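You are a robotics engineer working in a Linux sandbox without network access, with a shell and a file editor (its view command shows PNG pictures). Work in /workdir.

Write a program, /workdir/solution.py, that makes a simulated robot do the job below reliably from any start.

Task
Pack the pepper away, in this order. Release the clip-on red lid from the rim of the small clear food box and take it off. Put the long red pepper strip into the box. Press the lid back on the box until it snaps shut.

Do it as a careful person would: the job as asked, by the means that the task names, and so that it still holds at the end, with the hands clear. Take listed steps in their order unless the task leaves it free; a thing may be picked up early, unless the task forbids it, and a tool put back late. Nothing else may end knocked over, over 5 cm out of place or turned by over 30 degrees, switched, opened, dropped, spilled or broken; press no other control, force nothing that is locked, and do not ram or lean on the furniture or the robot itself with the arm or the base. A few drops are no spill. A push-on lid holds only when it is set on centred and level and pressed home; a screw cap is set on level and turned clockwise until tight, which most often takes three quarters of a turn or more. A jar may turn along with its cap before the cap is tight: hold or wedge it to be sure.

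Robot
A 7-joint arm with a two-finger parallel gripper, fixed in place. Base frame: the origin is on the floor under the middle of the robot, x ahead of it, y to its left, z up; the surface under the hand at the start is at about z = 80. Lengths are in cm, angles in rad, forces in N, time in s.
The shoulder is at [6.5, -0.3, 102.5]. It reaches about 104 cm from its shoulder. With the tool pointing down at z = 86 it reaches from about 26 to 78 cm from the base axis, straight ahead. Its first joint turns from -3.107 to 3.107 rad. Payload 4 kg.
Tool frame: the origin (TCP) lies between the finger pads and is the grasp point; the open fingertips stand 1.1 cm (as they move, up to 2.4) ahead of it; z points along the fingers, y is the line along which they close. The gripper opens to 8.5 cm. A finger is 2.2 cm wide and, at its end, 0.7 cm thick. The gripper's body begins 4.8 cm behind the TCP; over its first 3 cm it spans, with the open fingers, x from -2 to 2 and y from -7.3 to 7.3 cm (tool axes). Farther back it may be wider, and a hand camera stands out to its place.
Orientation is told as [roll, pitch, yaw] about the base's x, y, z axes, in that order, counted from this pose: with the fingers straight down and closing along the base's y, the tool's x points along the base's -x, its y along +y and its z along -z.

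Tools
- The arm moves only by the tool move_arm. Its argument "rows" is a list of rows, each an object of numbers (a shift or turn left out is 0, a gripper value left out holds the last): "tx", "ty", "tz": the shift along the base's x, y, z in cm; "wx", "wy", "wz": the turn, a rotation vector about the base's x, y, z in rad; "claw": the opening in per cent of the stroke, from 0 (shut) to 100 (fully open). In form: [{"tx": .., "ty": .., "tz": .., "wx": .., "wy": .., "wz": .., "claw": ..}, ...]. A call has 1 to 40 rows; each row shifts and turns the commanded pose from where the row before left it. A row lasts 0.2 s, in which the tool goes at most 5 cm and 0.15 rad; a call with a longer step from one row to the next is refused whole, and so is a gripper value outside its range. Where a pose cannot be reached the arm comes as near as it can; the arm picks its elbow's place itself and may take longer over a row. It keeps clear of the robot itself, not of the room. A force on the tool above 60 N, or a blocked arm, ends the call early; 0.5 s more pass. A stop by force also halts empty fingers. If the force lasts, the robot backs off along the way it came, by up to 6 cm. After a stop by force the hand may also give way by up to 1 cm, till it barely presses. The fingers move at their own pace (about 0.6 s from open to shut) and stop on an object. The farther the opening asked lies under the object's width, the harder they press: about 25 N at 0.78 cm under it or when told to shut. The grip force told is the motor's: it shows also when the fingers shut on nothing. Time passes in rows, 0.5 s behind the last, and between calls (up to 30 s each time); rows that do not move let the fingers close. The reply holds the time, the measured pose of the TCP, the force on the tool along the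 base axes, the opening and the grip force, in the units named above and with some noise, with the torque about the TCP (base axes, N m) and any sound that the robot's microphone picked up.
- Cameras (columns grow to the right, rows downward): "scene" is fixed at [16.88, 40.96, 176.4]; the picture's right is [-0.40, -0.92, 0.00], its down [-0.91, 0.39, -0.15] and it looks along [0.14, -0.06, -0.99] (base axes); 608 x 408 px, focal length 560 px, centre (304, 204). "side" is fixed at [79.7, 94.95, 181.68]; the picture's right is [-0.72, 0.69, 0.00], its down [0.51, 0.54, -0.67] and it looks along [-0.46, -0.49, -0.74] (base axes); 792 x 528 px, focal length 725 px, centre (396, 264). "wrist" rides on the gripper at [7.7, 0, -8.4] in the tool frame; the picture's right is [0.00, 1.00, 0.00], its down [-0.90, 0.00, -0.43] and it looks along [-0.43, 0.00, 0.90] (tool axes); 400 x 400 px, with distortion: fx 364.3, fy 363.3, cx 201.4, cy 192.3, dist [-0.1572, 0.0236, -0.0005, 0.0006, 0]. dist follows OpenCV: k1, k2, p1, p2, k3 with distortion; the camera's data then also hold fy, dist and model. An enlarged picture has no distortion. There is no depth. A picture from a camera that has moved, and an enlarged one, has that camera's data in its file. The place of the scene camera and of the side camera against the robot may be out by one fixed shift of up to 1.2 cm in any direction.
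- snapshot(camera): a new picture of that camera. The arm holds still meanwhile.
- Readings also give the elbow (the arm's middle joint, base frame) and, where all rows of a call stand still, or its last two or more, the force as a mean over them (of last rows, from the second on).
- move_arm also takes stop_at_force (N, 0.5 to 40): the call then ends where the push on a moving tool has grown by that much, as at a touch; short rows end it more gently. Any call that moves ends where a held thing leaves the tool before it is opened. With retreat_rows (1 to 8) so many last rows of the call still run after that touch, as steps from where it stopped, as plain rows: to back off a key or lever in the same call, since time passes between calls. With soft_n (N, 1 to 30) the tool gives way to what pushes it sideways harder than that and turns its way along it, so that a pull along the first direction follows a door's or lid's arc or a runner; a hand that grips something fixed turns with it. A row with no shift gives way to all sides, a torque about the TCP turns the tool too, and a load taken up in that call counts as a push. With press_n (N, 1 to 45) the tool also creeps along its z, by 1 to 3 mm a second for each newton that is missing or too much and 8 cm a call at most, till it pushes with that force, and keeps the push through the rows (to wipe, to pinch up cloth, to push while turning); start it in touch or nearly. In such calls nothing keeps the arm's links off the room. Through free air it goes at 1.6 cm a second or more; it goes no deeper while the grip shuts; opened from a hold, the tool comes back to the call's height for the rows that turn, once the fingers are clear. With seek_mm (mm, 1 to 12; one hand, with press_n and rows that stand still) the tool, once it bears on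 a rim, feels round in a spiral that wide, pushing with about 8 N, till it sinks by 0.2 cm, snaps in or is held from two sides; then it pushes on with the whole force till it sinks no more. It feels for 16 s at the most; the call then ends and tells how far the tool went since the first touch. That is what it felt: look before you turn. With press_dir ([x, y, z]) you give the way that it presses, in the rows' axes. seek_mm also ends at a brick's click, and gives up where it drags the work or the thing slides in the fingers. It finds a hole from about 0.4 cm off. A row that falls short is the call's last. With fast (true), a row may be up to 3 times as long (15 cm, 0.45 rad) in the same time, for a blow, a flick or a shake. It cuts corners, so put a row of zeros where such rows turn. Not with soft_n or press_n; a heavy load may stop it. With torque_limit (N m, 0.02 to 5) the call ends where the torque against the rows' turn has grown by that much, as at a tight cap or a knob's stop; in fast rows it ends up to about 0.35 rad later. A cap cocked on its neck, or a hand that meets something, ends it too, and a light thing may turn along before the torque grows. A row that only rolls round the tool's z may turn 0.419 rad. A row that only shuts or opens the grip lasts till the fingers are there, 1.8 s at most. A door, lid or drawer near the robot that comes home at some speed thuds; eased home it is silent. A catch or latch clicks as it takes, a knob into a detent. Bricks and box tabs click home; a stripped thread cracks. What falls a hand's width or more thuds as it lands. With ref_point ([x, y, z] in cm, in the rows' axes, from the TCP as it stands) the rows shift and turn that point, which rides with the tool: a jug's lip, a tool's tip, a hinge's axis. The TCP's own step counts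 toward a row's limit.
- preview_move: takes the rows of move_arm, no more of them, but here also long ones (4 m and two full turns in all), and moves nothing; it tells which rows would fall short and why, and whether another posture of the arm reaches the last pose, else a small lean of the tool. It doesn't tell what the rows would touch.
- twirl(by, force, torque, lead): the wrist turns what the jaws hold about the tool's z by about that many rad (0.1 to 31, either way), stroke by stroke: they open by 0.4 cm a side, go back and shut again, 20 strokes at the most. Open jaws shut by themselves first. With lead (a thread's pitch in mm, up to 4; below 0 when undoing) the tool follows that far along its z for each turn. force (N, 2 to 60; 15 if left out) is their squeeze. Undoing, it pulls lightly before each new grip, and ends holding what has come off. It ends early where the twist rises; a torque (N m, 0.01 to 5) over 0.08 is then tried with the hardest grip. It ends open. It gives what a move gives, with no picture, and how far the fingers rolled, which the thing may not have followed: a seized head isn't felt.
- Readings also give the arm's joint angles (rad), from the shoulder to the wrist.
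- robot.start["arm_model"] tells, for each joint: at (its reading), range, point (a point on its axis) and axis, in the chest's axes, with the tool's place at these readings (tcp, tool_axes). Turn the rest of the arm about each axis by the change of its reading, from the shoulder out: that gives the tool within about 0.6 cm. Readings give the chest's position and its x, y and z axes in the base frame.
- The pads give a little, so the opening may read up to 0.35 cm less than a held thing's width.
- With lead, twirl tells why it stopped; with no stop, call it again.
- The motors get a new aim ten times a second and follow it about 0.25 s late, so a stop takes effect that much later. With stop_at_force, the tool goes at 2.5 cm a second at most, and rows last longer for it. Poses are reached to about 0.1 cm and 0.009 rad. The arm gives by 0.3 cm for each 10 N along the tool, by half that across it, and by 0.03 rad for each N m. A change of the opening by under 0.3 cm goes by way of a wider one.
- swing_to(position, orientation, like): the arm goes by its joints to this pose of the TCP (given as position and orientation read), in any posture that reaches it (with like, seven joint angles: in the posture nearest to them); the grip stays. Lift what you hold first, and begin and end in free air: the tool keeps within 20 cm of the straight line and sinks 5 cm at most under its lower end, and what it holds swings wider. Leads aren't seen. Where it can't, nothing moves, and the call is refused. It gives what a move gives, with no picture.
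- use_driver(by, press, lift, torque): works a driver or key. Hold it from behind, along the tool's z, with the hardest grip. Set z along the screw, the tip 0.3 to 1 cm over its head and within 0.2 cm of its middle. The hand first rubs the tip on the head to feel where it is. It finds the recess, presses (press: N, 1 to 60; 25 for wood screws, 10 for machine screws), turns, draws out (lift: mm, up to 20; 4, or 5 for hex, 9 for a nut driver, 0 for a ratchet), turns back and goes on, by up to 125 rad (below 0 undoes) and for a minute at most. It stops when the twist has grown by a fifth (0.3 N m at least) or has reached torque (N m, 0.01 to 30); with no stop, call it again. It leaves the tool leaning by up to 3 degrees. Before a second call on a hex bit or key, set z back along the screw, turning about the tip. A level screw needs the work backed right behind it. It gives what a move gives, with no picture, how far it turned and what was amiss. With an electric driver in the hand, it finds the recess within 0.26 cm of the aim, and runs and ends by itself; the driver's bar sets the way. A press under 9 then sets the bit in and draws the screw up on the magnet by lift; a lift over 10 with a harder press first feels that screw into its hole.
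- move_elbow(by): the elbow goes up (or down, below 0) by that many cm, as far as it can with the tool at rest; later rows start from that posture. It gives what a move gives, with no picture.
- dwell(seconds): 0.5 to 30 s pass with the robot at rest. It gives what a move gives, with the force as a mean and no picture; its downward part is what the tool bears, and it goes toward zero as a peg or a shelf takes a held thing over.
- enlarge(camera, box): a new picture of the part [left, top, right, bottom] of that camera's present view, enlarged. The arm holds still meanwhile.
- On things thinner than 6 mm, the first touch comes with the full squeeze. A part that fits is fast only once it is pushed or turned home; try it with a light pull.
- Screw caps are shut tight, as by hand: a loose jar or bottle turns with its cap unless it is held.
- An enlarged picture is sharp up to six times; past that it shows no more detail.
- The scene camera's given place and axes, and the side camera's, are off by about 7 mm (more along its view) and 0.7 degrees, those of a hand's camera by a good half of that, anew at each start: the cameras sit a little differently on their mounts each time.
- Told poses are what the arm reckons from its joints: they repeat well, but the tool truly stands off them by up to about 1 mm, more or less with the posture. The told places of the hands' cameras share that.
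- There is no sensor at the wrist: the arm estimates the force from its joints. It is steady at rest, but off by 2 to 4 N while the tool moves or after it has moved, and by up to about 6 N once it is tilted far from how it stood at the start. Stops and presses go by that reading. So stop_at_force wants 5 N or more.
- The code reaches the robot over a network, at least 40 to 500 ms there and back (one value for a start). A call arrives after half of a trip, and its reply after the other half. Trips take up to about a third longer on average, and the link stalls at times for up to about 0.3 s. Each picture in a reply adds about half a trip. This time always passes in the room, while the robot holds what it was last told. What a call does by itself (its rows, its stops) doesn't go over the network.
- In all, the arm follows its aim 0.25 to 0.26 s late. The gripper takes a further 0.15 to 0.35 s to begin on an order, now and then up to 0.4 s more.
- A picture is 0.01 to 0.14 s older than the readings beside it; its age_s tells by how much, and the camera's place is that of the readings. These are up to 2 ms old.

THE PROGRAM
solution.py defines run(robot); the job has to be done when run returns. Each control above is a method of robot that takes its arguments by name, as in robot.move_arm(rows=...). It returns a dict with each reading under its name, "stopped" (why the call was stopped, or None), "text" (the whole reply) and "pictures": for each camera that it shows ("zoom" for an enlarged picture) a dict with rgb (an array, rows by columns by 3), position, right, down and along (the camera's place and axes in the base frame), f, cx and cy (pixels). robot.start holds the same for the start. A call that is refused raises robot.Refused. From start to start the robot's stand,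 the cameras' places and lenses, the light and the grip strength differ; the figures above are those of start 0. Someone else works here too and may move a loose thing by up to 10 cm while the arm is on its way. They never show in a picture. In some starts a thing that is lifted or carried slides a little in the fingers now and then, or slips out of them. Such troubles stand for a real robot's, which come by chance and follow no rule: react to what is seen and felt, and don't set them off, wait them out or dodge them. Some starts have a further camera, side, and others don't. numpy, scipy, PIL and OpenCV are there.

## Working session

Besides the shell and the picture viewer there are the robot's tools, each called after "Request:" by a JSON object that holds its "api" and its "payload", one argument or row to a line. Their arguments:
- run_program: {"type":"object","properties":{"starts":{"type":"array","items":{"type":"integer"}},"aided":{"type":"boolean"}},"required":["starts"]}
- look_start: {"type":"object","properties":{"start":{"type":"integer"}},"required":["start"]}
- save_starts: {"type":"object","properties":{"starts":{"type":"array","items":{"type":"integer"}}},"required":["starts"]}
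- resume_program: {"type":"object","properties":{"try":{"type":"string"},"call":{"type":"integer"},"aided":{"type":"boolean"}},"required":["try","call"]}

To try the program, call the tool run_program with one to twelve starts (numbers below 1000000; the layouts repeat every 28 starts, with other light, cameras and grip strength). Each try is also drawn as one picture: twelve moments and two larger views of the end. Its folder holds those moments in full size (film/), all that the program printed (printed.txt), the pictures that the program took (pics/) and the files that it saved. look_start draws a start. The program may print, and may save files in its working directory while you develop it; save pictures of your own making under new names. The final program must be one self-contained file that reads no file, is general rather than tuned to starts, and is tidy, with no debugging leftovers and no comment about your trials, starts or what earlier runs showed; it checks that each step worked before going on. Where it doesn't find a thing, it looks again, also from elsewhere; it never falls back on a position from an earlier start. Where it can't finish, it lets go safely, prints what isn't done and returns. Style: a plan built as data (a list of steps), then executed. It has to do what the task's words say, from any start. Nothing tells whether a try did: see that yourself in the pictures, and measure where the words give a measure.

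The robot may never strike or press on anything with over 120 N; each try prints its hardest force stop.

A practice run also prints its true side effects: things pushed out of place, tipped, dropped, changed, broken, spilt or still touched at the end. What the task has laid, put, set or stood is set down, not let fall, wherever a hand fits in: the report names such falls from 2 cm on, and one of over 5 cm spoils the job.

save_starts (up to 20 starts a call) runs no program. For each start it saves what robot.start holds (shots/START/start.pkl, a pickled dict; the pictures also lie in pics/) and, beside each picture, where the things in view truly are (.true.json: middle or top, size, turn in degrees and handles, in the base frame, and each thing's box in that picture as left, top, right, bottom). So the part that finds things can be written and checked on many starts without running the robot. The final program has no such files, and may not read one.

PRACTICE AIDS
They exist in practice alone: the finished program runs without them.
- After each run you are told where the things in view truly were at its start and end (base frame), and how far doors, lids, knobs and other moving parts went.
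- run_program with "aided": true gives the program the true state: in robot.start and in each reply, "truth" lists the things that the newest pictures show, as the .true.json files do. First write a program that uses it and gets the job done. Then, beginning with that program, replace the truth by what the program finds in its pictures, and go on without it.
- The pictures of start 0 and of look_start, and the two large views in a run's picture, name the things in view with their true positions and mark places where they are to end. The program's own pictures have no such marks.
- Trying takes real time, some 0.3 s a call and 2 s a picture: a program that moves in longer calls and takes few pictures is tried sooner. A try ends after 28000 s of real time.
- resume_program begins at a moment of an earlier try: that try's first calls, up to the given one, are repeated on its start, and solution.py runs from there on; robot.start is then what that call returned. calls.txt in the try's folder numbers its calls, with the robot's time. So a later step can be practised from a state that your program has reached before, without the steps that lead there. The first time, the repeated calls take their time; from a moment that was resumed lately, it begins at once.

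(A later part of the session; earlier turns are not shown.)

```bash
cd /workdir; ls; cat mk.sh; wc -l src/*.py; cat src/a_head.py src/b_see.py
```

```text
b1.py
b2.py
boxdata.pkl
boxdata.py
chk.py
devtail.py
fault.py
fitmodel.py
fm2.py
holddata.pkl
idx.py
l1.py
l2.py
last.sh
lg.sh
lib.py
mk.sh
mkfault.py
mont.py
moves.py
old
p1.py
pics
prog.py
runs
see.py
shots
show.py
solution.py
src
src_v2
src_v3
st.py
start0
summ.py
t.png
t1.py
t_cl.py
t_dis.py
t_hold.py
t_hold2.py
t_hold3.py
t_hold4.py
t_hold5.py
t_lid.py
t_pep.py
t_pg.py
t_seat.py
tri.py
v
v1.py
x_lift.py
x_press.py
x_sq.py
#!/bin/bash
cd /workdir
cat src/a_head.py src/b_see.py src/c_arm.py src/d_job.py > prog.py
cat src/a_head.py src/b_see.py > see.py
cat prog.py "$@" devtail.py > solution.py
python3 -c "import solution"
  122 src/a_head.py
  207 src/b_see.py
  202 src/c_arm.py
  410 src/d_job.py
  941 total
"""Pack the pepper away: unclip the red lid, lay the pepper strip in the box, snap the lid shut.

Lengths are in cm, angles in rad. A pose is [x, y, z, heading, roll, lean] with its own z pointing up;
the hand's heading is the side that its camera is on, and a positive lean raises that side.
"""
import math
import re
from collections import Counter, namedtuple
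from contextlib import suppress

import cv2
import numpy as np
from scipy.ndimage import map_coordinates
from scipy.optimize import least_squares, minimize
from scipy.spatial.transform import Rotation

SHOULDER = np.array([6.5, -0.3, 102.5])
COUNTER = 80.0
RIM = COUNTER + 6.1                  # top of the box, and middle of a lid that lies loose on it
LID_SHUT = RIM - 0.2
LID_DOWN = COUNTER + 1.8             # middle of the lid as it stands on its two flaps
PEPPER_DOWN = COUNTER + 1.2
BOX_SIZE = (16.2, 9.0, 2.6)          # length, width, corner radius
LID_SIZE = (17.0, 9.8, 3.0)
PEPPER_SIZE = (7.1, 2.3, 1.1)
FLAP_WIDTH = 5.0
LEVEL = 0.06                         # a lid that is tilted less than this lies flat
FINGERS = 2.4                        # from the TCP to the tips of shut fingers
TRAVEL = RIM + 7.5                   # the TCP passes over everything at this height


class Trouble(Exception):
    """A step did not go as it should."""


# ---------------------------------------------------------------- geometry

def wrap(angle, period=2 * math.pi):
    return (angle + period / 2) % period - period / 2


def ahead(heading):
    return np.array([math.cos(heading), math.sin(heading)])


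def bearing(place):
    return math.atan2(place[1] - SHOULDER[1], place[0] - SHOULDER[0])


def gap(one, other):
    return float(np.linalg.norm(np.subtract(one[:2], other[:2])))


def in_reach(place):
    return 25 < gap(place, SHOULDER) < 83


def pose_at(xy, z, heading=0.0, roll=0.0, lean=0.0):
    return np.array([xy[0], xy[1], z, heading, roll, lean], float)


def turn_of(pose):
    return Rotation.from_euler("ZXY", [pose[3], pose[4], -pose[5]])


def placed(pose, points):
    """Points given in the pose's own axes, in the base frame."""
    return turn_of(pose).apply(points) + pose[:3]


def pose_from(place, turn):
    heading, roll, pitch = turn.as_euler("ZXY")
    return np.array([*place, heading, roll, -pitch])


def compose(outer, inner):
    return pose_from(placed(outer, inner[:3]), turn_of(outer) * turn_of(inner))


def inverse(pose):
    back = turn_of(pose).inv()
    return pose_from(-back.apply(pose[:3]), back)


def tilt(pose):
    return math.hypot(pose[4], pose[5])


def facing(pose, heading):
    """A thing that is alike at both ends, with the end ahead that lies nearer to this heading."""
    return pose if abs(wrap(pose[3] - heading)) <= math.pi / 2 else compose(pose, pose_at((0, 0), 0, math.pi))


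def outside(pose, size, points):
    """How far points lie outside the rounded outline of a thing at this pose, seen from above."""
    local = np.abs(placed(inverse(pose), points)[..., :2]) - np.array(size[:2]) / 2 + size[2]
    return np.linalg.norm(np.maximum(local, 0), axis=-1) + np.minimum(local.max(axis=-1), 0) - size[2]


def rounded(length, width, radius, spacing):
    """Points round a rectangle with rounded corners, and their outward normals."""
    x, y = length / 2 - radius, width / 2 - radius
    quarter = [(x, along, 0.0) for along in np.arange(spacing / 2, y, spacing)]
    quarter += [(x, y, angle) for angle in np.linspace(0, math.pi / 2, round(radius * math.pi / 2 / spacing) + 1)]
    quarter += [(along, y, math.pi / 2) for along in np.arange(spacing / 2, x, spacing)]
    quarter = np.array(quarter)
    normals = np.column_stack([np.cos(quarter[:, 2]), np.sin(quarter[:, 2])])
    mirrors = [(1, 1), (-1, 1), (-1, -1), (1, -1)]
    return (np.vstack([(quarter[:, :2] + radius * normals) * mirror for mirror in mirrors]),
            np.vstack([normals * mirror for mirror in mirrors]))


def ring(size, inset, z, spacing=0.4):
    points, _ = rounded(size[0] - 2 * inset, size[1] - 2 * inset, size[2] - inset, spacing)
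    return np.column_stack([points, np.full(len(points), z)])


LID_PARTS = [np.vstack([ring(LID_SIZE, 0.3, 0.85), ring(LID_SIZE, 0, 0.55), ring(LID_SIZE, 0, -0.85)])] + [
    np.array([(end * x, y, z) for x in (8.5, 8.75) for y in (-2.5, 2.5) for z in (-1.55, -0.2)]) for end in (1, -1)]
FLAP_TO_LID = pose_at((8.6, 0), 0.85)


# ---------------------------------------------------------------- seeing

class View:
    """One picture with its camera. `error` shifts and turns the camera on its mount."""

    def __init__(self, picture, error=np.zeros(6)):
        self.rgb = picture["rgb"].astype(np.float32)
        self.focal = picture["f"]
        self.lens = np.array([[self.focal, 0, picture["cx"]],
                              [0, picture.get("fy") or self.focal, picture["cy"]], [0, 0, 1]], float)
        self.dist = np.zeros(5) if picture.get("dist") is None else np.array(picture["dist"], float)
        self.told_place = np.array(picture["position"], float)
        self.told_axes = np.array([picture["right"], picture["down"], picture["along"]], float).T
        self.correct(error)

    def correct(self, error):
        self.place = self.told_place + self.told_axes @ error[:3]
        self.axes = self.told_axes @ Rotation.from_rotvec(error[3:]).as_matrix()

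    def rays(self, pixels):
        """Pixels as (right, down) per unit of depth."""
        return cv2.undistortPoints(np.asarray(pixels, float).reshape(-1, 1, 2), self.lens, self.dist).reshape(-1, 2)

    def rays_to(self, points):
        local = (points - self.place) @ self.axes
        return local[..., :2] / np.maximum(local[..., 2:], 0.5)

    def on_plane(self, rays, z):
        ways = np.column_stack([rays, np.ones(len(rays))]) @ self.axes.T
        return self.place[:2] + ways[:, :2] * (z - self.place[2]) / np.minimum(ways[:, 2:], -1e-3)

    def pixels(self, points):
        """Where points show in the picture, and whether they do."""
        u, v = np.moveaxis(np.clip(self.rays_to(points), -1, 1), -1, 0)
        k1, k2, p1, p2, k3 = self.dist
        r = u * u + v * v
        gain = 1 + k1 * r + k2 * r ** 2 + k3 * r ** 3
        bent = np.stack([u * gain + 2 * p1 * u * v + p2 * (r + 2 * u * u),
                         v * gain + p1 * (r + 2 * v * v) + 2 * p2 * u * v], axis=-1)
        spots = (bent * np.diag(self.lens)[:2] + self.lens[:2, 2]).astype(np.float32)
        return spots, (r < 1) & ((spots > 0) & (spots < np.array(self.rgb.shape[1::-1]) - 1)).all(axis=-1)

    def top_view(self, xy, z, reach, cell):
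        """The picture laid on the level z round xy (columns along x, rows along y), and where it shows anything."""
        steps = np.arange(-round(reach / cell), round(reach / cell) + 1) * cell
        x, y = np.meshgrid(xy[0] + steps, xy[1] + steps)
        spots, seen = self.pixels(np.dstack([x, y, np.full(x.shape, z)]))
        return cv2.remap(self.rgb, spots, None, cv2.INTER_LINEAR), seen


def is_red(rgb):
    red, green, blue = cv2.split(rgb)
    return red - np.maximum(green, blue) - np.maximum(green - blue, 0) > 0.16 * (red + green + blue) + 4


def outside_hull(points, corners):
    """Signed distance of points from the convex hull of corners."""
    hull = corners[cv2.convexHull((corners * 1000).astype(np.float32), returnPoints=False)[:, 0]]
    edges = np.roll(hull, -1, axis=0) - hull
    normals = edges[:, ::-1] * [1, -1] / (np.linalg.norm(edges, axis=1, keepdims=True) + 1e-12)
    return (points @ normals.T - (normals * hull).sum(axis=1)).max(axis=1)


class Blob:
    """A red patch: its outline as rays (less the notches that gleams leave), and its measures at the level z."""

    def __init__(self, view, pixels, inside, z):
        rays = view.rays(pixels)
        sound = inside & (outside_hull(rays, rays) > -2 / view.focal)
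        self.view, self.whole = view, inside.all()
        self.rays = rays[sound][::max(1, sound.sum() // 150)]
        self.points = view.on_plane(rays, z).astype(np.float32)
        centre, size, angle = cv2.minAreaRect(self.points)
        self.xy, self.length, self.width = np.array(centre), max(size), min(size)
        self.yaw = math.radians(angle if size[0] > size[1] else angle + 90)
        self.area = cv2.contourArea(self.points)

    def unlike(self, size):
        """How far the measures are from those of a rounded thing of this size, 0 for none."""
        ratios = np.array([self.length / size[0], self.width / size[1], self.area / (0.85 * size[0] * size[1])])
        return np.abs(np.log(ratios + 1e-6)).sum()


def red_blobs(view, z, lid=None, least=0.0, zoom=3):
    """The red patches of a picture, largest first, less their parts that are narrower than `least`.

    On a `lid` (its pose) only a purer red than its own counts.
    """
    rgb = cv2.resize(cv2.GaussianBlur(view.rgb, (0, 0), 0.8), None, fx=zoom, fy=zoom)
    mask = is_red(rgb).astype(np.uint8)
    if lid is not None:
        spots, _ = view.pixels(placed(lid, np.vstack(LID_PARTS) * [1.1, 1.16, 1]))
        on_lid = cv2.fillConvexPoly(np.zeros_like(mask), cv2.convexHull(np.int32((spots + 0.5) * zoom)), 1) & mask > 0
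        if on_lid.any():
            paleness = rgb[on_lid][:, 2] / rgb[on_lid][:, 0]
            mask[on_lid] = paleness < 0.72 * np.median(paleness)
            mask = cv2.morphologyEx(mask, cv2.MORPH_CLOSE, np.ones((3 * zoom, 3 * zoom), np.uint8))
    if least:
        radius = least / 2 * zoom * view.focal / (view.place[2] - z)
        core = cv2.distanceTransform(mask, cv2.DIST_L2, 5) > radius
        mask &= cv2.distanceTransform(np.uint8(~core), cv2.DIST_L2, 5) < 1.25 * radius
    blobs = []
    for contour in cv2.findContours(mask, cv2.RETR_EXTERNAL, cv2.CHAIN_APPROX_NONE)[0]:
        pixels = contour[:, 0]
        inside = (pixels > zoom).all(axis=1) & (pixels < np.array(mask.shape[::-1]) - 1 - zoom).all(axis=1)
        if inside.sum() > 15 * zoom and cv2.contourArea(contour) > 20 * zoom ** 2:
            blobs.append(Blob(view, (pixels + 0.5) / zoom - 0.5, inside, z))
    return sorted((blob for blob in blobs if len(blob.rays) > 10), key=lambda blob: -blob.area)


def off_lid(blob, pose):
    """Pixels by which each point of the blob's outline lies outside a lid at this pose."""
    turn = turn_of(pose).as_matrix()
    parts = [outside_hull(blob.rays, blob.view.rays_to(part @ turn.T + pose[:3])) for part in LID_PARTS]
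    return np.min(parts, axis=0) * blob.view.focal


def robust_fit(misses, guess, spread):
    """The values near guess that make most of the misses (pixels) small, and the share that is small."""
    guess, spread = np.array(guess, float), np.array(spread, float)
    values = np.zeros(len(guess))
    for scale in (20, 6, 2, 0.7, 0.7):
        weights = 1 / np.sqrt(1 + (misses(guess + values * spread) / scale) ** 2)
        values = least_squares(lambda v: np.concatenate([weights * misses(guess + v * spread), v]), values,
                               method="lm", max_nfev=8 * len(guess)).x
    found = guess + values * spread
    return found, np.mean(1 / (1 + (misses(found) / 1.5) ** 4))


def fit_lid(blob):
    """The pose of a lid that shows whole, level or not, and how well it fits (up to 1)."""
    fits = []
    for roll, lean in ((0, 0), (0.6, 0), (-0.6, 0), (0, 0.35), (0, -0.35)):
        guess = pose_at(blob.xy, (RIM + LID_DOWN) / 2, blob.yaw, roll, lean)
        fits.append(robust_fit(lambda pose: off_lid(blob, pose), guess, [9, 9, 9, 1, 0.3, 0.3]))
        if fits[0][1] > 0.95 and tilt(fits[0][0]) < LEVEL:
            break
    return max(fits, key=lambda fit: fit[1])


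def fit_camera(blobs):
    """The hand camera's error on its mount, from several views of the shut lid, and how well it fits."""
    def misses(values):
        for blob in blobs:
            blob.view.correct(values[:6])
        return np.concatenate([off_lid(blob, pose_at(values[6:8], LID_SHUT, values[8])) for blob in blobs])

    guess = [0] * 6 + [*blobs[0].xy, blobs[0].yaw]
    values, fits = robust_fit(misses, guess, [0.2, 0.2, 0.4, 0.003, 0.003, 0.003, 9, 9, 1])
    return values[:6], fits


def fit_box(view, xy, reach=22.0, cell=0.1):
    """The clear box's pose, by the two steps from light to dark along its rim, and how well they show (up to 1)."""
    rgb, seen = view.top_view(xy, RIM, reach, cell)
    grey = cv2.GaussianBlur(rgb.mean(axis=2), (0, 0), 0.8)
    hidden = ~seen | is_red(rgb) | (grey < 0.3 * np.percentile(grey[seen], 80))
    slopes = np.dstack(np.gradient(np.log(grey + 5))[::-1])
    slopes /= np.linalg.norm(slopes, axis=2, keepdims=True) + 0.015
    slopes[cv2.dilate(hidden.astype(np.uint8), np.ones((7, 7), np.uint8)) > 0] = 0
    edges = [rounded(BOX_SIZE[0] - 2 * inset, BOX_SIZE[1] - 2 * inset, BOX_SIZE[2] - inset, cell) for inset in (0, 0.45)]
    points, normals = (np.vstack(part) for part in zip(*edges))

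    def turned(yaw):
        turn = np.array([ahead(yaw), ahead(yaw + math.pi / 2)])
        return points @ turn / cell, normals @ turn

    def best_place(yaw):
        half = round(9 / cell)
        spots, ways = turned(yaw)
        pattern = np.zeros((2 * half + 1, 2 * half + 1, 2), np.float32)
        np.add.at(pattern, tuple(np.round(spots[:, ::-1] + half).astype(int).T), ways)
        _, top, _, (column, row) = cv2.minMaxLoc(cv2.matchTemplate(slopes, pattern, cv2.TM_CCORR))
        return top, column + half, row + half, yaw * 50

    def mismatch(values):
        spots, ways = turned(values[2] / 50)
        spots = (spots + values[:2])[:, ::-1].T
        return -sum(np.mean(map_coordinates(slopes[..., k], spots, order=1) * ways[:, k]) for k in (0, 1))

    start = np.array(max(map(best_place, np.arange(0, math.pi, 0.03)))[1:])
    fit = minimize(mismatch, start, method="Nelder-Mead", options={"initial_simplex": start + np.eye(4, 3)})
    return pose_at(np.array(xy[:2]) + fit.x[:2] * cell - reach, RIM, fit.x[2] / 50), -fit.fun


def free_room(view, box, lid, reach=45.0, cell=0.25):
    """A function that tells how far points round the box are from all that is not seen to be bare counter or lid."""
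    rgb, seen = view.top_view(box, COUNTER, reach, cell)
    logs = np.log(cv2.GaussianBlur(rgb, (0, 0), 1.0) + 5)

    def cells(points):
        return (points[:, :2] - box[:2] + reach) / cell

    def at(layer, points):
        return map_coordinates(layer.astype(float), cells(points)[:, ::-1].T, order=0)

    around = placed(box, ring(BOX_SIZE, -3.5, 0))
    around = around[at(seen, around) > 0]
    change = logs - [np.median(at(logs[..., k], around)) for k in range(3)]
    light = change.mean(axis=2)
    bare = seen & (np.abs(light) < 0.4) & (np.ptp(change, axis=2) < 0.14) & (np.hypot(*np.gradient(light)) < 0.07)
    taken = cv2.fillConvexPoly(np.uint8(~bare), cv2.convexHull(np.int32(cells(placed(lid, ring(LID_SIZE, -2, 0))))), 0)
    _, patches, measures, _ = cv2.connectedComponentsWithStats(taken)
    taken[measures[patches, cv2.CC_STAT_AREA] * cell ** 2 < 0.5] = 0
    room = cv2.distanceTransform(1 - taken, cv2.DIST_L2, 5) * cell
    return lambda points: at(room, points)
```

```bash
cd /workdir; cat src/c_arm.py src/d_job.py
```

```text
# ---------------------------------------------------------------- moving

class Arm:
    """Moves in terms of poses, and keeps the latest readings and all sounds."""

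    def __init__(self, robot):
        self.robot, self.state, self.sounds = robot, robot.start, []

    def call(self, tool, **arguments):
        try:
            reply = getattr(self.robot, tool)(**arguments)
        except self.robot.Refused as refusal:
            raise Trouble(f"{tool} was refused: {refusal}") from refusal
        for heard in re.findall(r"heard: (.*)", reply["text"]):
            self.sounds += re.findall(r"pop|snap", heard)
        if "position" in reply:
            self.state = reply
        return reply

    def pose(self):
        """The hand's pose, with the heading counted on as the last joint is wound."""
        turn = Rotation.from_euler("xyz", self.state["orientation"]) * Rotation.from_euler("z", math.pi)
        pose = pose_from(self.state["position"], turn)
        wound = bearing(pose) + self.state["joint angles"][6]
        pose[3] = wound + wrap(pose[3] - wound)
        return pose

    def holds(self):
        return self.state["gripper_force"] > 1.5 and self.state["grip_width"] > 0.3

    def follow(self, path, touch=None, width=None, **options):
        """Pass the poses, one a row. With `touch` (N) it ends at a contact, and tells whether there was one."""
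        rows, last = [], self.pose()
        for pose in path:
            turn = (turn_of(pose) * turn_of(last).inv()).as_rotvec()
            rows.append(dict(zip(("tx", "ty", "tz", "wx", "wy", "wz"), map(float, [*(pose - last)[:3], *turn]))))
            last = pose
        if width is not None:
            rows[0]["claw"] = min(100.0, width / 8.5 * 100)
        if touch:
            options["stop_at_force"] = touch
        for first in range(0, len(rows), 40):
            stopped = self.call("move_arm", rows=rows[first:first + 40], **options)["stopped"]
            if stopped and (not touch or "left the tool" in stopped):
                raise Trouble(stopped)
            if stopped:
                return True
        return False

    def go(self, goal, step=4.5, touch=None, width=None):
        """Move straight to a pose by `step` a row at most: evenly when feeling for a touch, else easing in and out."""
        start, goal = self.pose(), np.array(goal, float)
        goal[3] = bearing(goal) + wrap(goal[3] - bearing(goal))
        change = goal - start
        rows = max(np.linalg.norm(change[:3]) / step, np.linalg.norm(change[3:]) / 0.12, 1)
        if touch:
            shares = np.linspace(0, 1, math.ceil(rows) + 1)[1:]
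        else:
            shares = [*(1 - np.cos(np.linspace(0, math.pi, math.ceil(rows * math.pi / 2) + 1)[1:])) / 2, 1]
        return self.follow([start + share * change for share in shares], touch, width)

    def creep(self, goal, step=0.45):
        """Move slowly to a pose where the way should be free."""
        if self.go(goal, step, touch=9):
            raise Trouble("something is in the hand's way")
        if np.linalg.norm((self.pose() - goal)[:3]) > 0.5:
            raise Trouble("the hand cannot reach its place")

    def rise(self, z=TRAVEL, step=2.5):
        pose = self.pose()
        if pose[2] < z - 0.5:
            self.go(pose_at(pose, z, *pose[3:]), step)

    def travel(self, goal, width=None):
        """Go to a pose over the top of things, keeping the elbow up."""
        if gap(goal, self.pose()) > 5:
            self.rise()
        if gap(goal, self.pose()) > 5 and goal[2] < TRAVEL:
            self.go(pose_at(goal, TRAVEL, *goal[3:]), width=width)
        self.go(goal, width=width)
        if abs(self.state["joint angles"][2]) > 0.6:
            self.call("move_elbow", by=40.0)

    def unfold(self, goal):
        """Go to a high pose by the joints, into the plain posture with the elbow up."""
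        orientation = (turn_of(goal) * Rotation.from_euler("z", math.pi)).as_euler("xyz")
        like = [bearing(goal), 0.4, 0.0, 1.3, 0.0, 1.4, wrap(goal[3] - bearing(goal))]
        try:
            self.call("swing_to", position=goal[:3].tolist(), orientation=orientation.tolist(), like=like)
        except Trouble:
            self.call("move_elbow", by=40.0)

    def claw(self, width):
        self.call("move_arm", rows=[{"claw": float(np.clip(width / 8.5 * 100, 0, 100))}, {"tz": 0.0}, {"tz": 0.0}])


class Eyes:
    """Takes the cameras to the things and finds them."""
    CLOSE, WIDE = 25.0, 46.0

    def __init__(self, arm):
        pictures = arm.robot.start["pictures"]
        wrist, into_hand = View(pictures["wrist"]), inverse(arm.pose())
        along = turn_of(into_hand).apply(wrist.axes[:, 2])
        self.arm, self.error = arm, np.zeros(6)
        self.fixed = [camera for camera in pictures if camera != "wrist"]
        self.hand = inverse(pose_from(placed(into_hand, wrist.place), Rotation.from_euler("y", math.atan2(-along[0], -along[2]))))

    def snap(self, camera="wrist"):
        picture = self.arm.call("snapshot", camera=camera)["pictures"][camera]
        return View(picture, self.error) if camera == "wrist" else View(picture)

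    def above(self, xy, z, heading):
        """A picture straight down from this place, with empty fingers opened out of the way."""
        self.arm.travel(compose(pose_at(xy, z, heading), self.hand), width=None if self.arm.holds() else 8.5)
        return self.snap()

    def wider_views(self, near):
        """Pictures from high over a place and from either side of it, and those of the fixed cameras."""
        reach = np.clip(gap(near, SHOULDER), 42, 65)
        for turn in (0, 0.5, -0.5, -1, 0, 1):
            heading = np.clip(bearing(near) + turn, -math.pi / 2, math.pi / 2)
            yield self.above(SHOULDER[:2] + reach * ahead(heading), COUNTER + self.WIDE, heading)
            for camera in self.fixed:
                yield self.snap(camera)

    def find(self, name, near, examine, suspect):
        """`examine` the place; if that gives nothing, those that `suspect` picks from wider views."""
        found = examine(near[:2])
        if found is not None:
            return found
        for view in self.wider_views(near):
            for xy in suspect(view):
                found = examine(xy) if in_reach(xy) else None
                if found is not None:
                    return found
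        raise Trouble(f"the {name} is nowhere to be seen")

    def lid_blob(self, xy, z, heading, height=CLOSE):
        """The large red patch at about xy, seen from right above it."""
        for _ in range(4):
            blobs = red_blobs(self.above(xy, z + height, heading), z, least=3.2)
            if not blobs or blobs[0].area < 35:
                return None
            if blobs[0].whole and gap(blobs[0].xy, xy) < 2:
                return blobs[0]
            xy = blobs[0].xy
        return None

    def lid(self, near):
        def examine(xy):
            blob = self.lid_blob(xy, near[2] + 0.5, near[3])
            pose, fits = fit_lid(blob) if blob else (None, 0)
            return facing(pose, near[3]) if fits > 0.68 and COUNTER < pose[2] < RIM + 4 else None

        return self.find("lid", near, examine, lambda view: [b.xy for b in red_blobs(view, RIM - 2) if b.area > 60])

    def box(self, near):
        """The open box, and the picture that shows it."""
        def examine(xy):
            for _ in range(3):
                view = self.above(xy, RIM + self.CLOSE, near[3])
                pose, shows = fit_box(view, xy)
                if shows < 0.25:
                    break
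                if shows > 0.35 and gap(pose, xy) < 2:
                    return facing(pose, near[3]), view
                xy = pose[:2]
            return None

        def suspect(view):
            pose, shows = fit_box(view, near, reach=32)
            return [pose[:2]] if shows > 0.25 else []

        return self.find("box", near, examine, suspect)

    def pepper(self, near, lid):
        def strips(view, limit):
            blobs = [b for b in red_blobs(view, PEPPER_DOWN, lid) if b.whole and b.unlike(PEPPER_SIZE) < limit]
            return sorted(blobs, key=lambda blob: blob.unlike(PEPPER_SIZE))

        def examine(xy):
            for _ in range(3):
                found = strips(self.above(xy, PEPPER_DOWN + self.CLOSE, bearing(xy)), 1.6)
                if not found:
                    break
                if gap(found[0].xy, xy) < 3:
                    return pose_at(found[0].xy, PEPPER_DOWN, found[0].yaw)
                xy = found[0].xy
            return None

        return self.find("pepper strip", near, examine, lambda view: [blob.xy for blob in strips(view, 2.4)])

    def confirm_lid(self, lid):
        """Make sure, from where the hand is now, that the lid is still in its place."""
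        for blob in red_blobs(self.snap(), lid[2])[:1]:
            pose, fits = robust_fit(lambda pose: off_lid(blob, pose), lid, [1, 1, 0.1, 0.1, 0.005, 0.005])
            if fits > 0.4 and gap(pose, lid) < 0.5 and abs(pose[3] - lid[3]) < 0.06:
                return
        raise Trouble("the lid is no longer where it was")


# ---------------------------------------------------------------- the steps

def wrist_reach(hand):
    """How far the arm's wrist is from its shoulder with the hand at this pose; 73 is the most."""
    return np.linalg.norm(placed(hand, [0, 0, 31.0]) - SHOULDER)


def leeway(hand, width, thing, size, top):
    """How far the fingers and their knuckles, this wide apart, keep from a thing that is as high as `top`."""
    profile = [(0, -2.2), (0.7, -2.2), (0.9, 0), (2, 1.2), (3.15, 2.3), (3.15, 3.5)]
    points = placed(hand, [(x, side * (width / 2 + y), z) for y, z in profile for side in (1, -1) for x in (-1.1, 1.1)])
    return np.maximum(outside(thing, size, points), points[:, 2] - top).min()


def by_tips(pose):
    """The hand's pose that brings its fingertips to this one."""
    return compose(pose, pose_at((0, 0), FINGERS))


def both_ends(pose):
    return [pose, facing(pose, pose[3] + math.pi)]


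def at_flap(lid, back=0.0, up=0.0):
    """The hand's pose for pinching the flap at the lid's rear end by its two edges."""
    return compose(lid, pose_at((-9.15 - back, 0), 0.55 + up))


class Job:
    """The steps and their checks. It remembers where each thing was last seen."""

    def __init__(self, robot):
        self.arm = Arm(robot)
        self.eyes = Eyes(self.arm)
        hand, scene = self.arm.pose(), View(robot.start["pictures"]["scene"])
        self.lid = self.first_sight(scene, LID_SHUT, LID_SIZE, hand)
        self.pepper = self.first_sight(scene, PEPPER_DOWN, PEPPER_SIZE, hand)
        self.box = None
        self.hold = None             # the held thing's pose in the hand's axes
        self.pinched = None          # the flap's pose there when it was taken, and what the hand camera made of it
        self.rest = None             # where the held thing can be left
        self.side = 1                # the side on which the lid was last hooked over the rim
        self.pressed = False

    @staticmethod
    def first_sight(view, z, size, hand):
        """The red patch most like a thing of this size; with none, the search is to begin under the hand."""
        blobs = [blob for blob in red_blobs(view, z) if blob.unlike(size) < 1.5 and in_reach(blob.xy)]
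        if not blobs:
            return pose_at(hand, z, bearing(hand))
        blob = min(blobs, key=lambda blob: blob.unlike(size) + (not blob.whole))
        return pose_at(blob.xy, z, blob.yaw)

    def hand_for(self, held):
        return compose(held, inverse(self.hold))

    def release(self, back=1.4):
        """Open the fingers a little, and take them back and up."""
        self.rest = None
        self.arm.claw(self.arm.state["grip_width"] + 1.0)
        if back:
            self.arm.go(compose(self.arm.pose(), pose_at((-back, 0), 0)), 0.6)
        self.arm.rise(step=2)

    def let_go(self):
        """Set down by touch whatever the hand holds, in its resting place if that can be done, and lift the hand."""
        arm = self.arm
        if self.rest is not None:
            hand = self.hand_for(self.rest)
            with suppress(Trouble):
                if arm.holds():
                    arm.rise(RIM + 6, step=1.5)
                    for over in (arm.pose(), hand):
                        arm.go(pose_at(over, RIM + 6, *hand[3:]), 3)
            with suppress(Trouble):
                if arm.holds():
                    arm.go(pose_at(arm.pose(), hand[2] - 0.5, *arm.pose()[3:]), 0.3, touch=5)
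            self.release()
        arm.rise()

    # The box with its lid on

    def face_lid(self):
        """Count the lid from the end that the arm reaches best when it lies low to prise."""
        self.lid = min(both_ends(self.lid),
                       key=lambda end: abs(wrist_reach(compose(end, pose_at((-8, 0), -3, lean=1.08))) - 48))

    def survey(self):
        """Find the shut box, and learn from three views of its lid how the hand camera sits."""
        self.face_lid()
        self.arm.unfold(pose_at(self.lid, max(self.arm.pose()[2], RIM + 22), self.lid[3]))
        self.lid = self.eyes.lid(self.lid)
        self.face_lid()
        heading = self.lid[3]
        turned = heading - math.copysign(1.4, wrap(heading - bearing(self.lid)))
        blobs = [self.eyes.lid_blob(self.lid[:2], LID_SHUT, *how) for how in ((heading, 21), (turned, 25), (heading, 36))]
        error, fits = fit_camera(blobs) if all(blobs) else (None, 0)
        if fits < 0.85:
            raise Trouble("the views of the lid do not agree")
        self.eyes.error = error
        self.box = pose_at(self.lid, RIM, heading)

    def surveyed(self):
        return self.box is not None

    def unclip(self):
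        """Hold the box by its sides under one end of the lid, and tip the fingers up against the lid's edge."""
        arm = self.arm
        self.lid = self.eyes.lid(self.lid)
        self.face_lid()
        lid = pose_at(self.lid, LID_SHUT, self.lid[3])
        self.box = pose_at(lid, RIM, lid[3])

        def hand(back, z, swing=0.0):
            return compose(pose_at(lid, 0, lid[3]), pose_at((-back, 0), z, lean=1.082 - swing))

        low = COUNTER + 2.55
        arm.travel(hand(13, low + 8), width=8.5)
        arm.creep(hand(12, low))
        self.eyes.confirm_lid(lid)
        try:
            arm.creep(hand(5.8, low))
            arm.claw(0)
            arm.follow([hand(5.3 + 0.5 * math.cos(swing) + 0.65 * math.sin(swing),
                             low + 0.65 * (1 - math.cos(swing)) + 0.5 * math.sin(swing), swing)
                        for swing in np.linspace(0.02, 0.64, 32)])
        finally:
            arm.claw(8.5)
            for back, up, step in ((1, 0, 0.3), (5.5, 1, 1.5)):
                arm.go(arm.pose() + [*(-back * ahead(lid[3])), up, 0, 0, 0], step)
        arm.rise()

    def unclipped(self):
        return self.arm.sounds[-1:] == ["pop"]

    # The lid in the hand

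    def see_lid(self):
        """Look for the lid; one that lies flat on the box or on the counter is at a known height."""
        self.lid = self.eyes.lid(self.lid)
        for z, over in ((RIM, 0.25), (LID_DOWN, 0.8)):
            if tilt(self.lid) < LEVEL and -0.45 < self.lid[2] - z < over:
                self.lid = pose_at(self.lid, z, self.lid[3])
                return z
        return None

    def seen_flap(self, guess, spread):
        """The pinched flap's pose in the hand's axes, as the hand camera sees it."""
        hand = self.arm.pose()
        for blob in red_blobs(self.eyes.snap(), hand[2])[:1]:
            flap, fits = robust_fit(lambda flap: off_lid(blob, compose(hand, compose(flap, FLAP_TO_LID))), guess, spread)
            if fits > 0.4:
                return flap
        raise Trouble("the lid does not sit well in the fingers")

    def take_lid(self, place):
        """Pinch the flap that is easier to get at. `place` is where the lid is to go if something goes wrong."""
        def cost(end):
            hand = at_flap(end, 1.45)
            room = min(leeway(hand, FLAP_WIDTH + 0.8, self.box, BOX_SIZE, RIM),
                       leeway(hand, FLAP_WIDTH + 0.8, self.pepper, PEPPER_SIZE, PEPPER_DOWN + 1))
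            too_low = max(0, COUNTER + 2.2 - hand[2])
            return 5 * max(0, 0.6 - room) + 20 * too_low + max(0, wrist_reach(hand) - 68) + abs(wrap(end[3] - self.box[3]))

        arm = self.arm
        lid = self.lid = min(both_ends(self.lid), key=cost)
        arm.travel(at_flap(lid, 1.45, 5.5), width=FLAP_WIDTH + 0.8)
        self.eyes.confirm_lid(lid)
        arm.creep(at_flap(lid, 1.45))
        try:
            arm.creep(at_flap(lid))
            arm.claw(0)
            if abs(arm.state["grip_width"] - FLAP_WIDTH) > 0.4:
                raise Trouble("the fingers missed the lid's flap")
            self.hold = compose(inverse(arm.pose()), lid) * [1, 0, 1, 0, 0, 1]
            flap = compose(self.hold, inverse(FLAP_TO_LID))
            self.pinched = flap, self.seen_flap(flap, [1, 1, 1, 0.02, 0.005, 0.001])
        except Trouble:
            self.release()
            raise
        self.rest = facing(place, lid[3])

    def carry_lid(self, lid, step):
        """Bring the held lid to a pose, and make up for it if it has sunk or swung in the fingers on the way."""
        flap, looked = self.pinched
        for _ in range(3):
            self.arm.go(self.hand_for(lid), step)
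            self.lid = compose(self.arm.pose(), self.hold)
            if not self.arm.holds():
                raise Trouble("the lid slipped out of the fingers")
            slide = self.seen_flap(looked, [0.04, 0.1, 1, 0.005, 0.005, 0.025]) - looked
            hold = compose(flap + slide, FLAP_TO_LID)
            if np.linalg.norm((hold - self.hold) * [1, 1, 1, 9, 9, 9]) < 0.23:
                return
            self.hold = hold

    def lift_lid_to(self, place):
        """Lift the lid straight up and carry it over a place, with its free end a little high."""
        lid = compose(self.arm.pose(), self.hold)
        self.carry_lid(lid + [0, 0, 2.5, 0, 0, 0], 0.7)
        self.carry_lid(pose_at(lid, RIM + 5, lid[3], lean=0.12), 2)
        self.carry_lid(pose_at(place, RIM + 5, place[3], lean=0.12), 3)

    def free_place(self):
        """A place for the lid on bare counter: near the box, within reach, and off the pepper's way to the box."""
        box = self.box
        room = free_room(self.eyes.above(placed(box, [-15, 0, 0]), COUNTER + Eyes.WIDE + 4, box[3]), box, self.lid)
        footprint = np.vstack([ring(LID_SIZE, inset, 0) for inset in (0, 1.5, 2.9)] +
                              [[(-10, y, 0) for y in np.arange(-5, 5.1, 0.4)]])
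        way = np.linspace(self.pepper[:3], box[:3], 20)

        def cost(place):
            points = placed(place, footprint)
            clutter = np.maximum(0, 4.5 - room(points))
            crowding = max(0, 5 - outside(box, BOX_SIZE, points).min())
            crossing = np.maximum(0, 8 - outside(place, LID_SIZE, way))
            stretch = max(0, abs(gap(at_flap(place), SHOULDER) - 49) - 16)
            return (20 * clutter.mean() + 5 * (clutter.max() + crowding + stretch) + 3 * crossing[0] + crossing.max() +
                    0.3 * gap(place, box))

        return min((compose(box, pose_at((x, y), LID_DOWN - RIM)) for x in np.arange(-36, 5, 1.5)
                    for y in np.arange(-21, 22, 1.5)), key=cost)

    def take_lid_off(self):
        place = self.free_place()
        self.see_lid()
        self.take_lid(place)
        place = facing(place, self.lid[3])
        self.lift_lid_to(place)
        self.arm.creep(self.hand_for(place + [0, 0, 2, 0, 0, 0]))
        self.carry_lid(place + [0, 0, 1.2, 0, 0, 0], 1)
        self.arm.go(self.hand_for(place - [0, 0, 0.4, 0, 0, 0]), 0.2, touch=5)
        self.release()

    def lid_is_off(self):
        resting = self.see_lid()
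        if resting != LID_DOWN:
            box, shows = fit_box(self.eyes.snap(), self.lid) if resting is None else (None, 0)
            self.box = facing(box if shows > 0.25 else pose_at(self.lid, RIM, self.lid[3]), self.box[3])
        return resting == LID_DOWN

    # The pepper strip

    def pepper_grip(self):
        """A pose to grip the strip in, after moving the lid away if that leaves no room.

        The hand leans along the strip, so that, held upright, it puts one end on the box's floor.
        """
        def cost(hand):
            squeeze = max(0, 0.5 - leeway(hand, 4.2, self.box, BOX_SIZE, RIM))
            stretch = max(0, wrist_reach(hand) - 71)
            return 20 * (squeeze + abs(hand[4])) + 5 * stretch + abs(wrap(hand[3] - self.box[3]))

        for _ in range(3):
            pepper = self.pepper = self.eyes.pepper(self.pepper, self.lid)
            on_lid = outside(self.lid, LID_SIZE, pepper[:3]) < 0
            pepper[2] += 1.9 * on_lid
            grip = min((by_tips(pose_at(pepper, pepper[2] - 0.9, end[3], roll, 0.3)) for end in both_ends(pepper)
                        for roll in np.linspace(-0.3, 0.3, 7)), key=cost)
            if on_lid or leeway(grip, 4.2, self.lid, LID_SIZE, LID_DOWN + 0.9) > 0.2:
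                return grip
            self.take_lid_off()
        raise Trouble("there is no room to grip the pepper strip")

    def take_pepper(self):
        """Grip the strip just over what it lies on, closing step by step so as not to crush it."""
        arm, grip = self.arm, self.pepper_grip()
        arm.travel(grip + [0, 0, 6, 0, 0, 0], width=4.2)
        if not any(gap(blob.xy, self.pepper) < 0.9 for blob in red_blobs(self.eyes.snap(), self.pepper[2], self.lid)):
            raise Trouble("the pepper strip is no longer where it was")
        arm.creep(grip + [0, 0, 1.5, 0, 0, 0])
        arm.go(grip - [0, 0, 0.7, 0, 0, 0], 0.15, touch=5)
        grip[2] = arm.pose()[2] + 0.3 - 0.8 * abs(grip[4])
        arm.go(grip, 0.3)
        for width in np.arange(2.9, 0.2, -0.32):
            arm.claw(width)
            if arm.state["gripper_force"] > 5 and arm.state["grip_width"] > width + 0.2:
                self.hold, self.rest = np.zeros(6), grip
                return
        arm.claw(4.2)
        raise Trouble("the fingers missed the pepper strip")

    def carry_pepper(self, hand, step):
        try:
            self.arm.go(hand, step)
        finally:
            self.pepper[:2] = self.arm.pose()[:2]
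        if not self.arm.holds():
            raise Trouble("the pepper strip slipped out of the fingers")

    def pack_pepper(self):
        self.take_pepper()
        hand = self.arm.pose()
        self.carry_pepper(hand + [0, 0, 2, 0, 0, 0], 1)
        self.carry_pepper(pose_at(hand, RIM + 6, *hand[3:]), 2)
        for _ in range(4):
            over = facing(pose_at(self.box, RIM + 6, self.box[3]), bearing(self.box) + wrap(hand[3] - bearing(hand)) / 2)
            self.carry_pepper(over, 3)
            box, shows = fit_box(self.eyes.snap(), self.box)
            if shows > 0.25 and gap(box, over) < 0.6 and abs(wrap(box[3] - over[3], math.pi)) < 0.1:
                break
            self.box, _ = self.eyes.box(self.box)
        else:
            raise Trouble("the box is not under the hand")
        self.carry_pepper(pose_at(over, RIM, over[3]), 1.5)
        self.arm.go(pose_at(over, COUNTER + 4.3, over[3]), 0.25, touch=5)
        self.release(back=0)

    def pepper_is_in(self):
        self.box, view = self.eyes.box(self.box)
        return any(blob.area > 5 and outside(self.box, BOX_SIZE, [*blob.xy, RIM]) < -1.2
                   for blob in red_blobs(view, PEPPER_DOWN, self.lid))

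    # The lid back on

    def seat_lid(self):
        """Hook one long side of the lid over the rim, draw it snug, and lower the other side.

        That draws the box along a little, so the two sides take turns.
        """
        def hooked(roll, out, up):
            half = BOX_SIZE[1] / 2
            across = half * (math.cos(roll) - 1) - out
            return compose(box, pose_at((0, self.side * across), half * math.sin(roll) + up, roll=self.side * roll))

        self.take_lid(self.lid)
        box = facing(self.box, self.lid[3])
        self.lift_lid_to(box)
        self.side *= -1
        self.carry_lid(hooked(0.25, 0.5, 2.8), 1.5)
        path = [hooked(0.25, 0.5, up) for up in np.linspace(2.8, 0.15, 12)[1:]]
        path += [hooked(0.25, out, 0.15) for out in np.linspace(0.5, -0.3, 7)[1:]]
        path += [hooked(0.25 * (1 - share), -0.3 - 0.5 * share, 0.15) for share in np.linspace(0, 1, 16)[1:]]
        if self.arm.follow([self.hand_for(lid) for lid in path], touch=7):
            self.arm.call("dwell", seconds=0.5)
            if self.unclipped():
                raise Trouble("the lid catches on its way onto the rim")
        elif not self.arm.go(self.hand_for(hooked(0, -0.8, -0.8)), 0.07, touch=5):
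            raise Trouble("the box is not under the lid")
        self.lid = compose(self.arm.pose(), self.hold)
        self.release()

    def lid_is_on(self):
        return self.see_lid() == RIM

    def press_lid(self):
        """Press with the shut fingers: in the middle, then if need be harder and toward each end."""
        arm, lid = self.arm, self.lid
        for along, force in ((0, 25), (0, 35), (4, 30), (-4, 30)):
            top = by_tips(compose(lid, pose_at((along, 0), 0.5)))
            arm.travel(top + [0, 0, 3.5, 0, 0, 0], width=0)
            self.eyes.confirm_lid(lid)
            arm.creep(top + [0, 0, 0.9, 0, 0, 0])
            if not arm.go(top - [0, 0, 1, 0, 0, 0], 0.07, touch=5):
                raise Trouble("the fingers do not meet the lid")
            arm.call("move_arm", rows=[{"tz": 0.0}] * 8, press_n=force)
            arm.rise()
            self.pressed = not self.unclipped()
            if self.pressed:
                break
        arm.claw(8.5)

    def lid_is_shut(self):
        return self.pressed and self.lid_is_on()


Step = namedtuple("Step", "name act done tries")

PLAN = [
    Step("find the food box", Job.survey, Job.surveyed, 4),
    Step("release the lid from the rim", Job.unclip, Job.unclipped, 5),
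    Step("take the lid off", Job.take_lid_off, Job.lid_is_off, 10),
    Step("put the pepper strip into the box", Job.pack_pepper, Job.pepper_is_in, 8),
    Step("set the lid on the box", Job.seat_lid, Job.lid_is_on, 8),
    Step("press the lid until it snaps shut", Job.press_lid, Job.lid_is_shut, 4),
]


def execute(plan, job):
    """Do each step whose check does not hold. After a failure, go through the checks again from the top.

    Returns the steps that are left undone.
    """
    at, acted, failures = 0, False, Counter()
    while at < len(plan):
        step = plan[at]
        try:
            if step.done(job):
                at, acted = at + 1, False
            elif acted:
                raise Trouble("it did not work")
            else:
                step.act(job)
                acted = True
        except Trouble as trouble:
            print(f"Trying to {step.name}: {trouble}")
            try:
                job.let_go()
            except Trouble as another:
                print(f"Letting go: {another}")
            failures[step] += 1
            if failures[step] >= step.tries:
                break
            at, acted = 0, False
    return plan[at:]


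def run(robot):
    for step in execute(PLAN, Job(robot)):
        print(f"Not done: {step.name}")
```

```bash
cd /workdir; cp -r src src_v4; ./mk.sh; awk 'length>120 {print FILENAME": "FNR": "length}' src/*.py
python3 - <<'E'
import ast,re,collections
s=open('prog.py').read()
t=ast.parse(s)
names=[]
for n in ast.walk(t):
    if isinstance(n,(ast.FunctionDef,ast.ClassDef)): names.append(n.name)
    if isinstance(n,(ast.Import,ast.ImportFrom)): names+= [a.asname or a.name for a in n.names]
for n in t.body:
    if isinstance(n,ast.Assign):
        for x in n.targets:
            names+= [y.id for y in ast.walk(x) if isinstance(y,ast.Name)]
for n in ast.walk(t):
    if isinstance(n,ast.Attribute) and isinstance(n.ctx,ast.Store): names.append(n.attr)
for n in sorted(set(names)):
    c=len(re.findall(r'\b'+n+r'\b',s))
    if c<2: print('unused',n)
# unused locals
for f in ast.walk(t):
    if isinstance(f,ast.FunctionDef):
        st={y.id for y in ast.walk(f) if isinstance(y,ast.Name) and isinstance(y.ctx,ast.Store)}|{a.arg for a in f.args.args}
        ld={y.id for y in ast.walk(f) if isinstance(y,ast.Name) and isinstance(y.ctx,ast.Load)}
        for u in st-ld-{'_'}: print(f.name,u)
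E
cat mkfault.py; cat devtail.py; cat st.py
```

```text
src/b_see.py: 161: 121
src/c_arm.py: 107: 130
src/d_job.py: 96: 122
src/d_job.py: 151: 121
src/d_job.py: 163: 123
src/d_job.py: 297: 121
unused run
"""mkfault.py '{start: "scenario code"}' -> fault.py (dev only)"""
import sys,pickle,numpy as np
table=eval(sys.argv[1])
keys={}
for k,v in table.items():
    st=pickle.load(open(f'shots/{k}/start.pkl','rb'))
    keys[tuple(np.round(st['pictures']['scene']['position'],1).tolist())]=v
assert len(keys)==len(table)
open('fault.py','w').write('\n\n_TABLE=%r\n'%keys+'''
_F={}
_init0=Job.__init__
def _init(self,robot):
    _F.update(_TABLE.get(tuple(np.round(robot.start['pictures']['scene']['position'],1).tolist()),{}))
    print('FAULT',_F); _init0(self,robot)
Job.__init__=_init
def _before(name,key,fn):
    f0=getattr(Job,name)
    def g(self):
        if key in _F: fn(self,_F.pop(key))
        return f0(self)
    g.__name__=name
    setattr(Job,name,g)
    global PLAN
    PLAN=[s._replace(act=g) if s.act is f0 else s for s in PLAN]
def _shift(p,d): return compose(p,pose_at(d[:2],0,d[2]))
def _box(self,d): self.box=_shift(self.box,d)
def _putpep(self,d):
    ref={'box':self.box,'lid':self.lid,'pep':pose_at(self.pepper,81,bearing(self.pepper))}[d[0]]
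    self.take_pepper(); hand=self.arm.pose()
    self.carry_pepper(pose_at(hand,RIM+7,*hand[3:]),2)
    t=_shift(ref,d[1:4]); t=facing(pose_at(t,RIM+7,t[3]),bearing(t)); t[5]=0.3; t[4]=d[5] if len(d)>5 else 0
    self.carry_pepper(t,3)
    self.arm.go(pose_at(t,d[4] if len(d)>4 else 82.3,*t[3:]),0.4,touch=5)
    self.arm.claw(self.arm.state['grip_width']+0.5); self.rest=None; self.arm.rise(step=2)
    self.box,_=self.eyes.box(self.box)
    self.pepper[:2]=t[:2]; print('INJECTED')
_rel0=Job.release
def _rel(self,back=1.4):
    if back: self.eyes.snap()
    _rel0(self,back)
Job.release=_rel
def _putlid(self,d):
    self.take_lid(self.lid)
    t=_shift(facing(self.box,self.lid[3]),d); self.lift_lid_to(t)
    self.arm.go(self.hand_for(pose_at(t,d[3],t[3])),0.4,touch=5); self.lid=compose(self.arm.pose(),self.hold); self.release()
    raise Trouble('injected')
_before('seat_lid','seatbox',_box)
_before('pack_pepper','packbox',_box)
_before('pack_pepper','putpep',_putpep)
_before('seat_lid','putlid',_putlid)
''')


class _Spy:
    def __init__(s, r):
        s._r = r; s.start = r.start; s.Refused = r.Refused; s.n = 0; s.T = {}
    def __getattr__(s, name):
        f = getattr(s._r, name)
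        def g(**kw):
            try:
                r = f(**kw)
            except s.Refused as e:
                print('REFUSED', name, str(e)[:150]); raise
            s.n += 1
            if name in ('snapshot', 'enlarge'):
                o = ['%s %s y%s t%s' % (t['name'], t['centre'], t.get('yaw'), t.get('tilt')) for t in r.get('truth', []) if t['name'] in ('lid', 'food box', 'pepper strip')]
                print('  #%d %s %s' % (s.n, kw.get('camera'), ' | '.join(o)))
            elif name == 'preview_move':
                print('  #%d preview %s' % (s.n, r['text'][:200].replace('\n', ' / ')))
            else:
                ex = [l[:90] for l in r['text'].split('\n') if l.split(':')[0] not in ('clock', 'position', 'orientation', 'force', 'mean force', 'ft_torque', 'grip_width', 'gripper_force', 'joint angles', 'elbow', 'chest position', 'chest axes', "joints allow a turn about the tool's z of")]
                print('  #%d t=%.0f %s p%s o%s F%s w%s/%s j%s %s %s' % (s.n, r['clock'], 'n%d' % len(kw['rows']) if 'rows' in kw else name, r['position'], np.round(r['orientation'], 2).tolist(), np.round(r['force']).astype(int).tolist(), r['grip_width'], r['gripper_force'], np.round(r['joint angles'], 1).tolist(), ' '.join(ex), 'STOP=' + r['stopped'][:40] if r['stopped'] else ''))
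            return r
        return g
def _fmt(v):
    if isinstance(v, np.ndarray): return str(np.round(v, 2).tolist())
    if isinstance(v, tuple): return ' '.join(_fmt(x) for x in v if not isinstance(x, View))
    if isinstance(v, float): return '%.2f' % v
    return str(v)
def _trace(f, name):
    def g(*a, **k):
        r = f(*a, **k); print('    >', name, _fmt(r)); return r
    return g
for _n in ('fit_box', 'fit_lid', 'fit_camera'):
    globals()[_n] = _trace(globals()[_n], _n)
for _n in ('seen_flap', 'free_place', 'pepper_grip'):
    setattr(Job, _n, _trace(getattr(Job, _n), _n))
def _named(step):
    def act(job):
        print('    == ' + step.name); step.act(job)
    return step._replace(act=act, done=_trace(step.done, step.done.__name__))
PLAN = [_named(s) for s in PLAN]
_run = run
def run(robot):
    import io, contextlib, traceback
    buf = io.StringIO()
    try:
        with contextlib.redirect_stdout(buf):
            _run(_Spy(robot))
    except Exception:
        buf.write(traceback.format_exc())
    open('log.txt', 'w').write(buf.getvalue())
    print('\n'.join(l for l in buf.getvalue().split('\n') if not l.startswith(('  #', '    >', '    ==')))[-600:])
import sys,re,glob
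for d in sorted(sum([glob.glob('runs/'+a) for a in sys.argv[1:]],[])):
    L=open(d+'/log.txt').read()
    sn=[l.split()[0]+(':touch' if 'STOP' in l else '') for l in L.split('\n') if 'heard: snap' in l]
    f=re.findall(r'> fit_camera.*\] ([\d.]+)',L); b=re.findall(r'> fit_box.*\] ([\d.]+)',L); l=re.findall(r'> fit_lid.*\] ([\d.]+)',L)
    print(d[5:],'snap',sn,'cam',f,'box',min(b),'lid',min(l),'z',re.findall(r'> fit_lid \[[^,]*,[^,]*,([^,]*)',L)[-1],'OOR',L.count('out of reach')-L.count('move_elbow'),[x[10:90] for x in L.split('\n') if x.startswith(('Trying','Not done','Letting'))])
```

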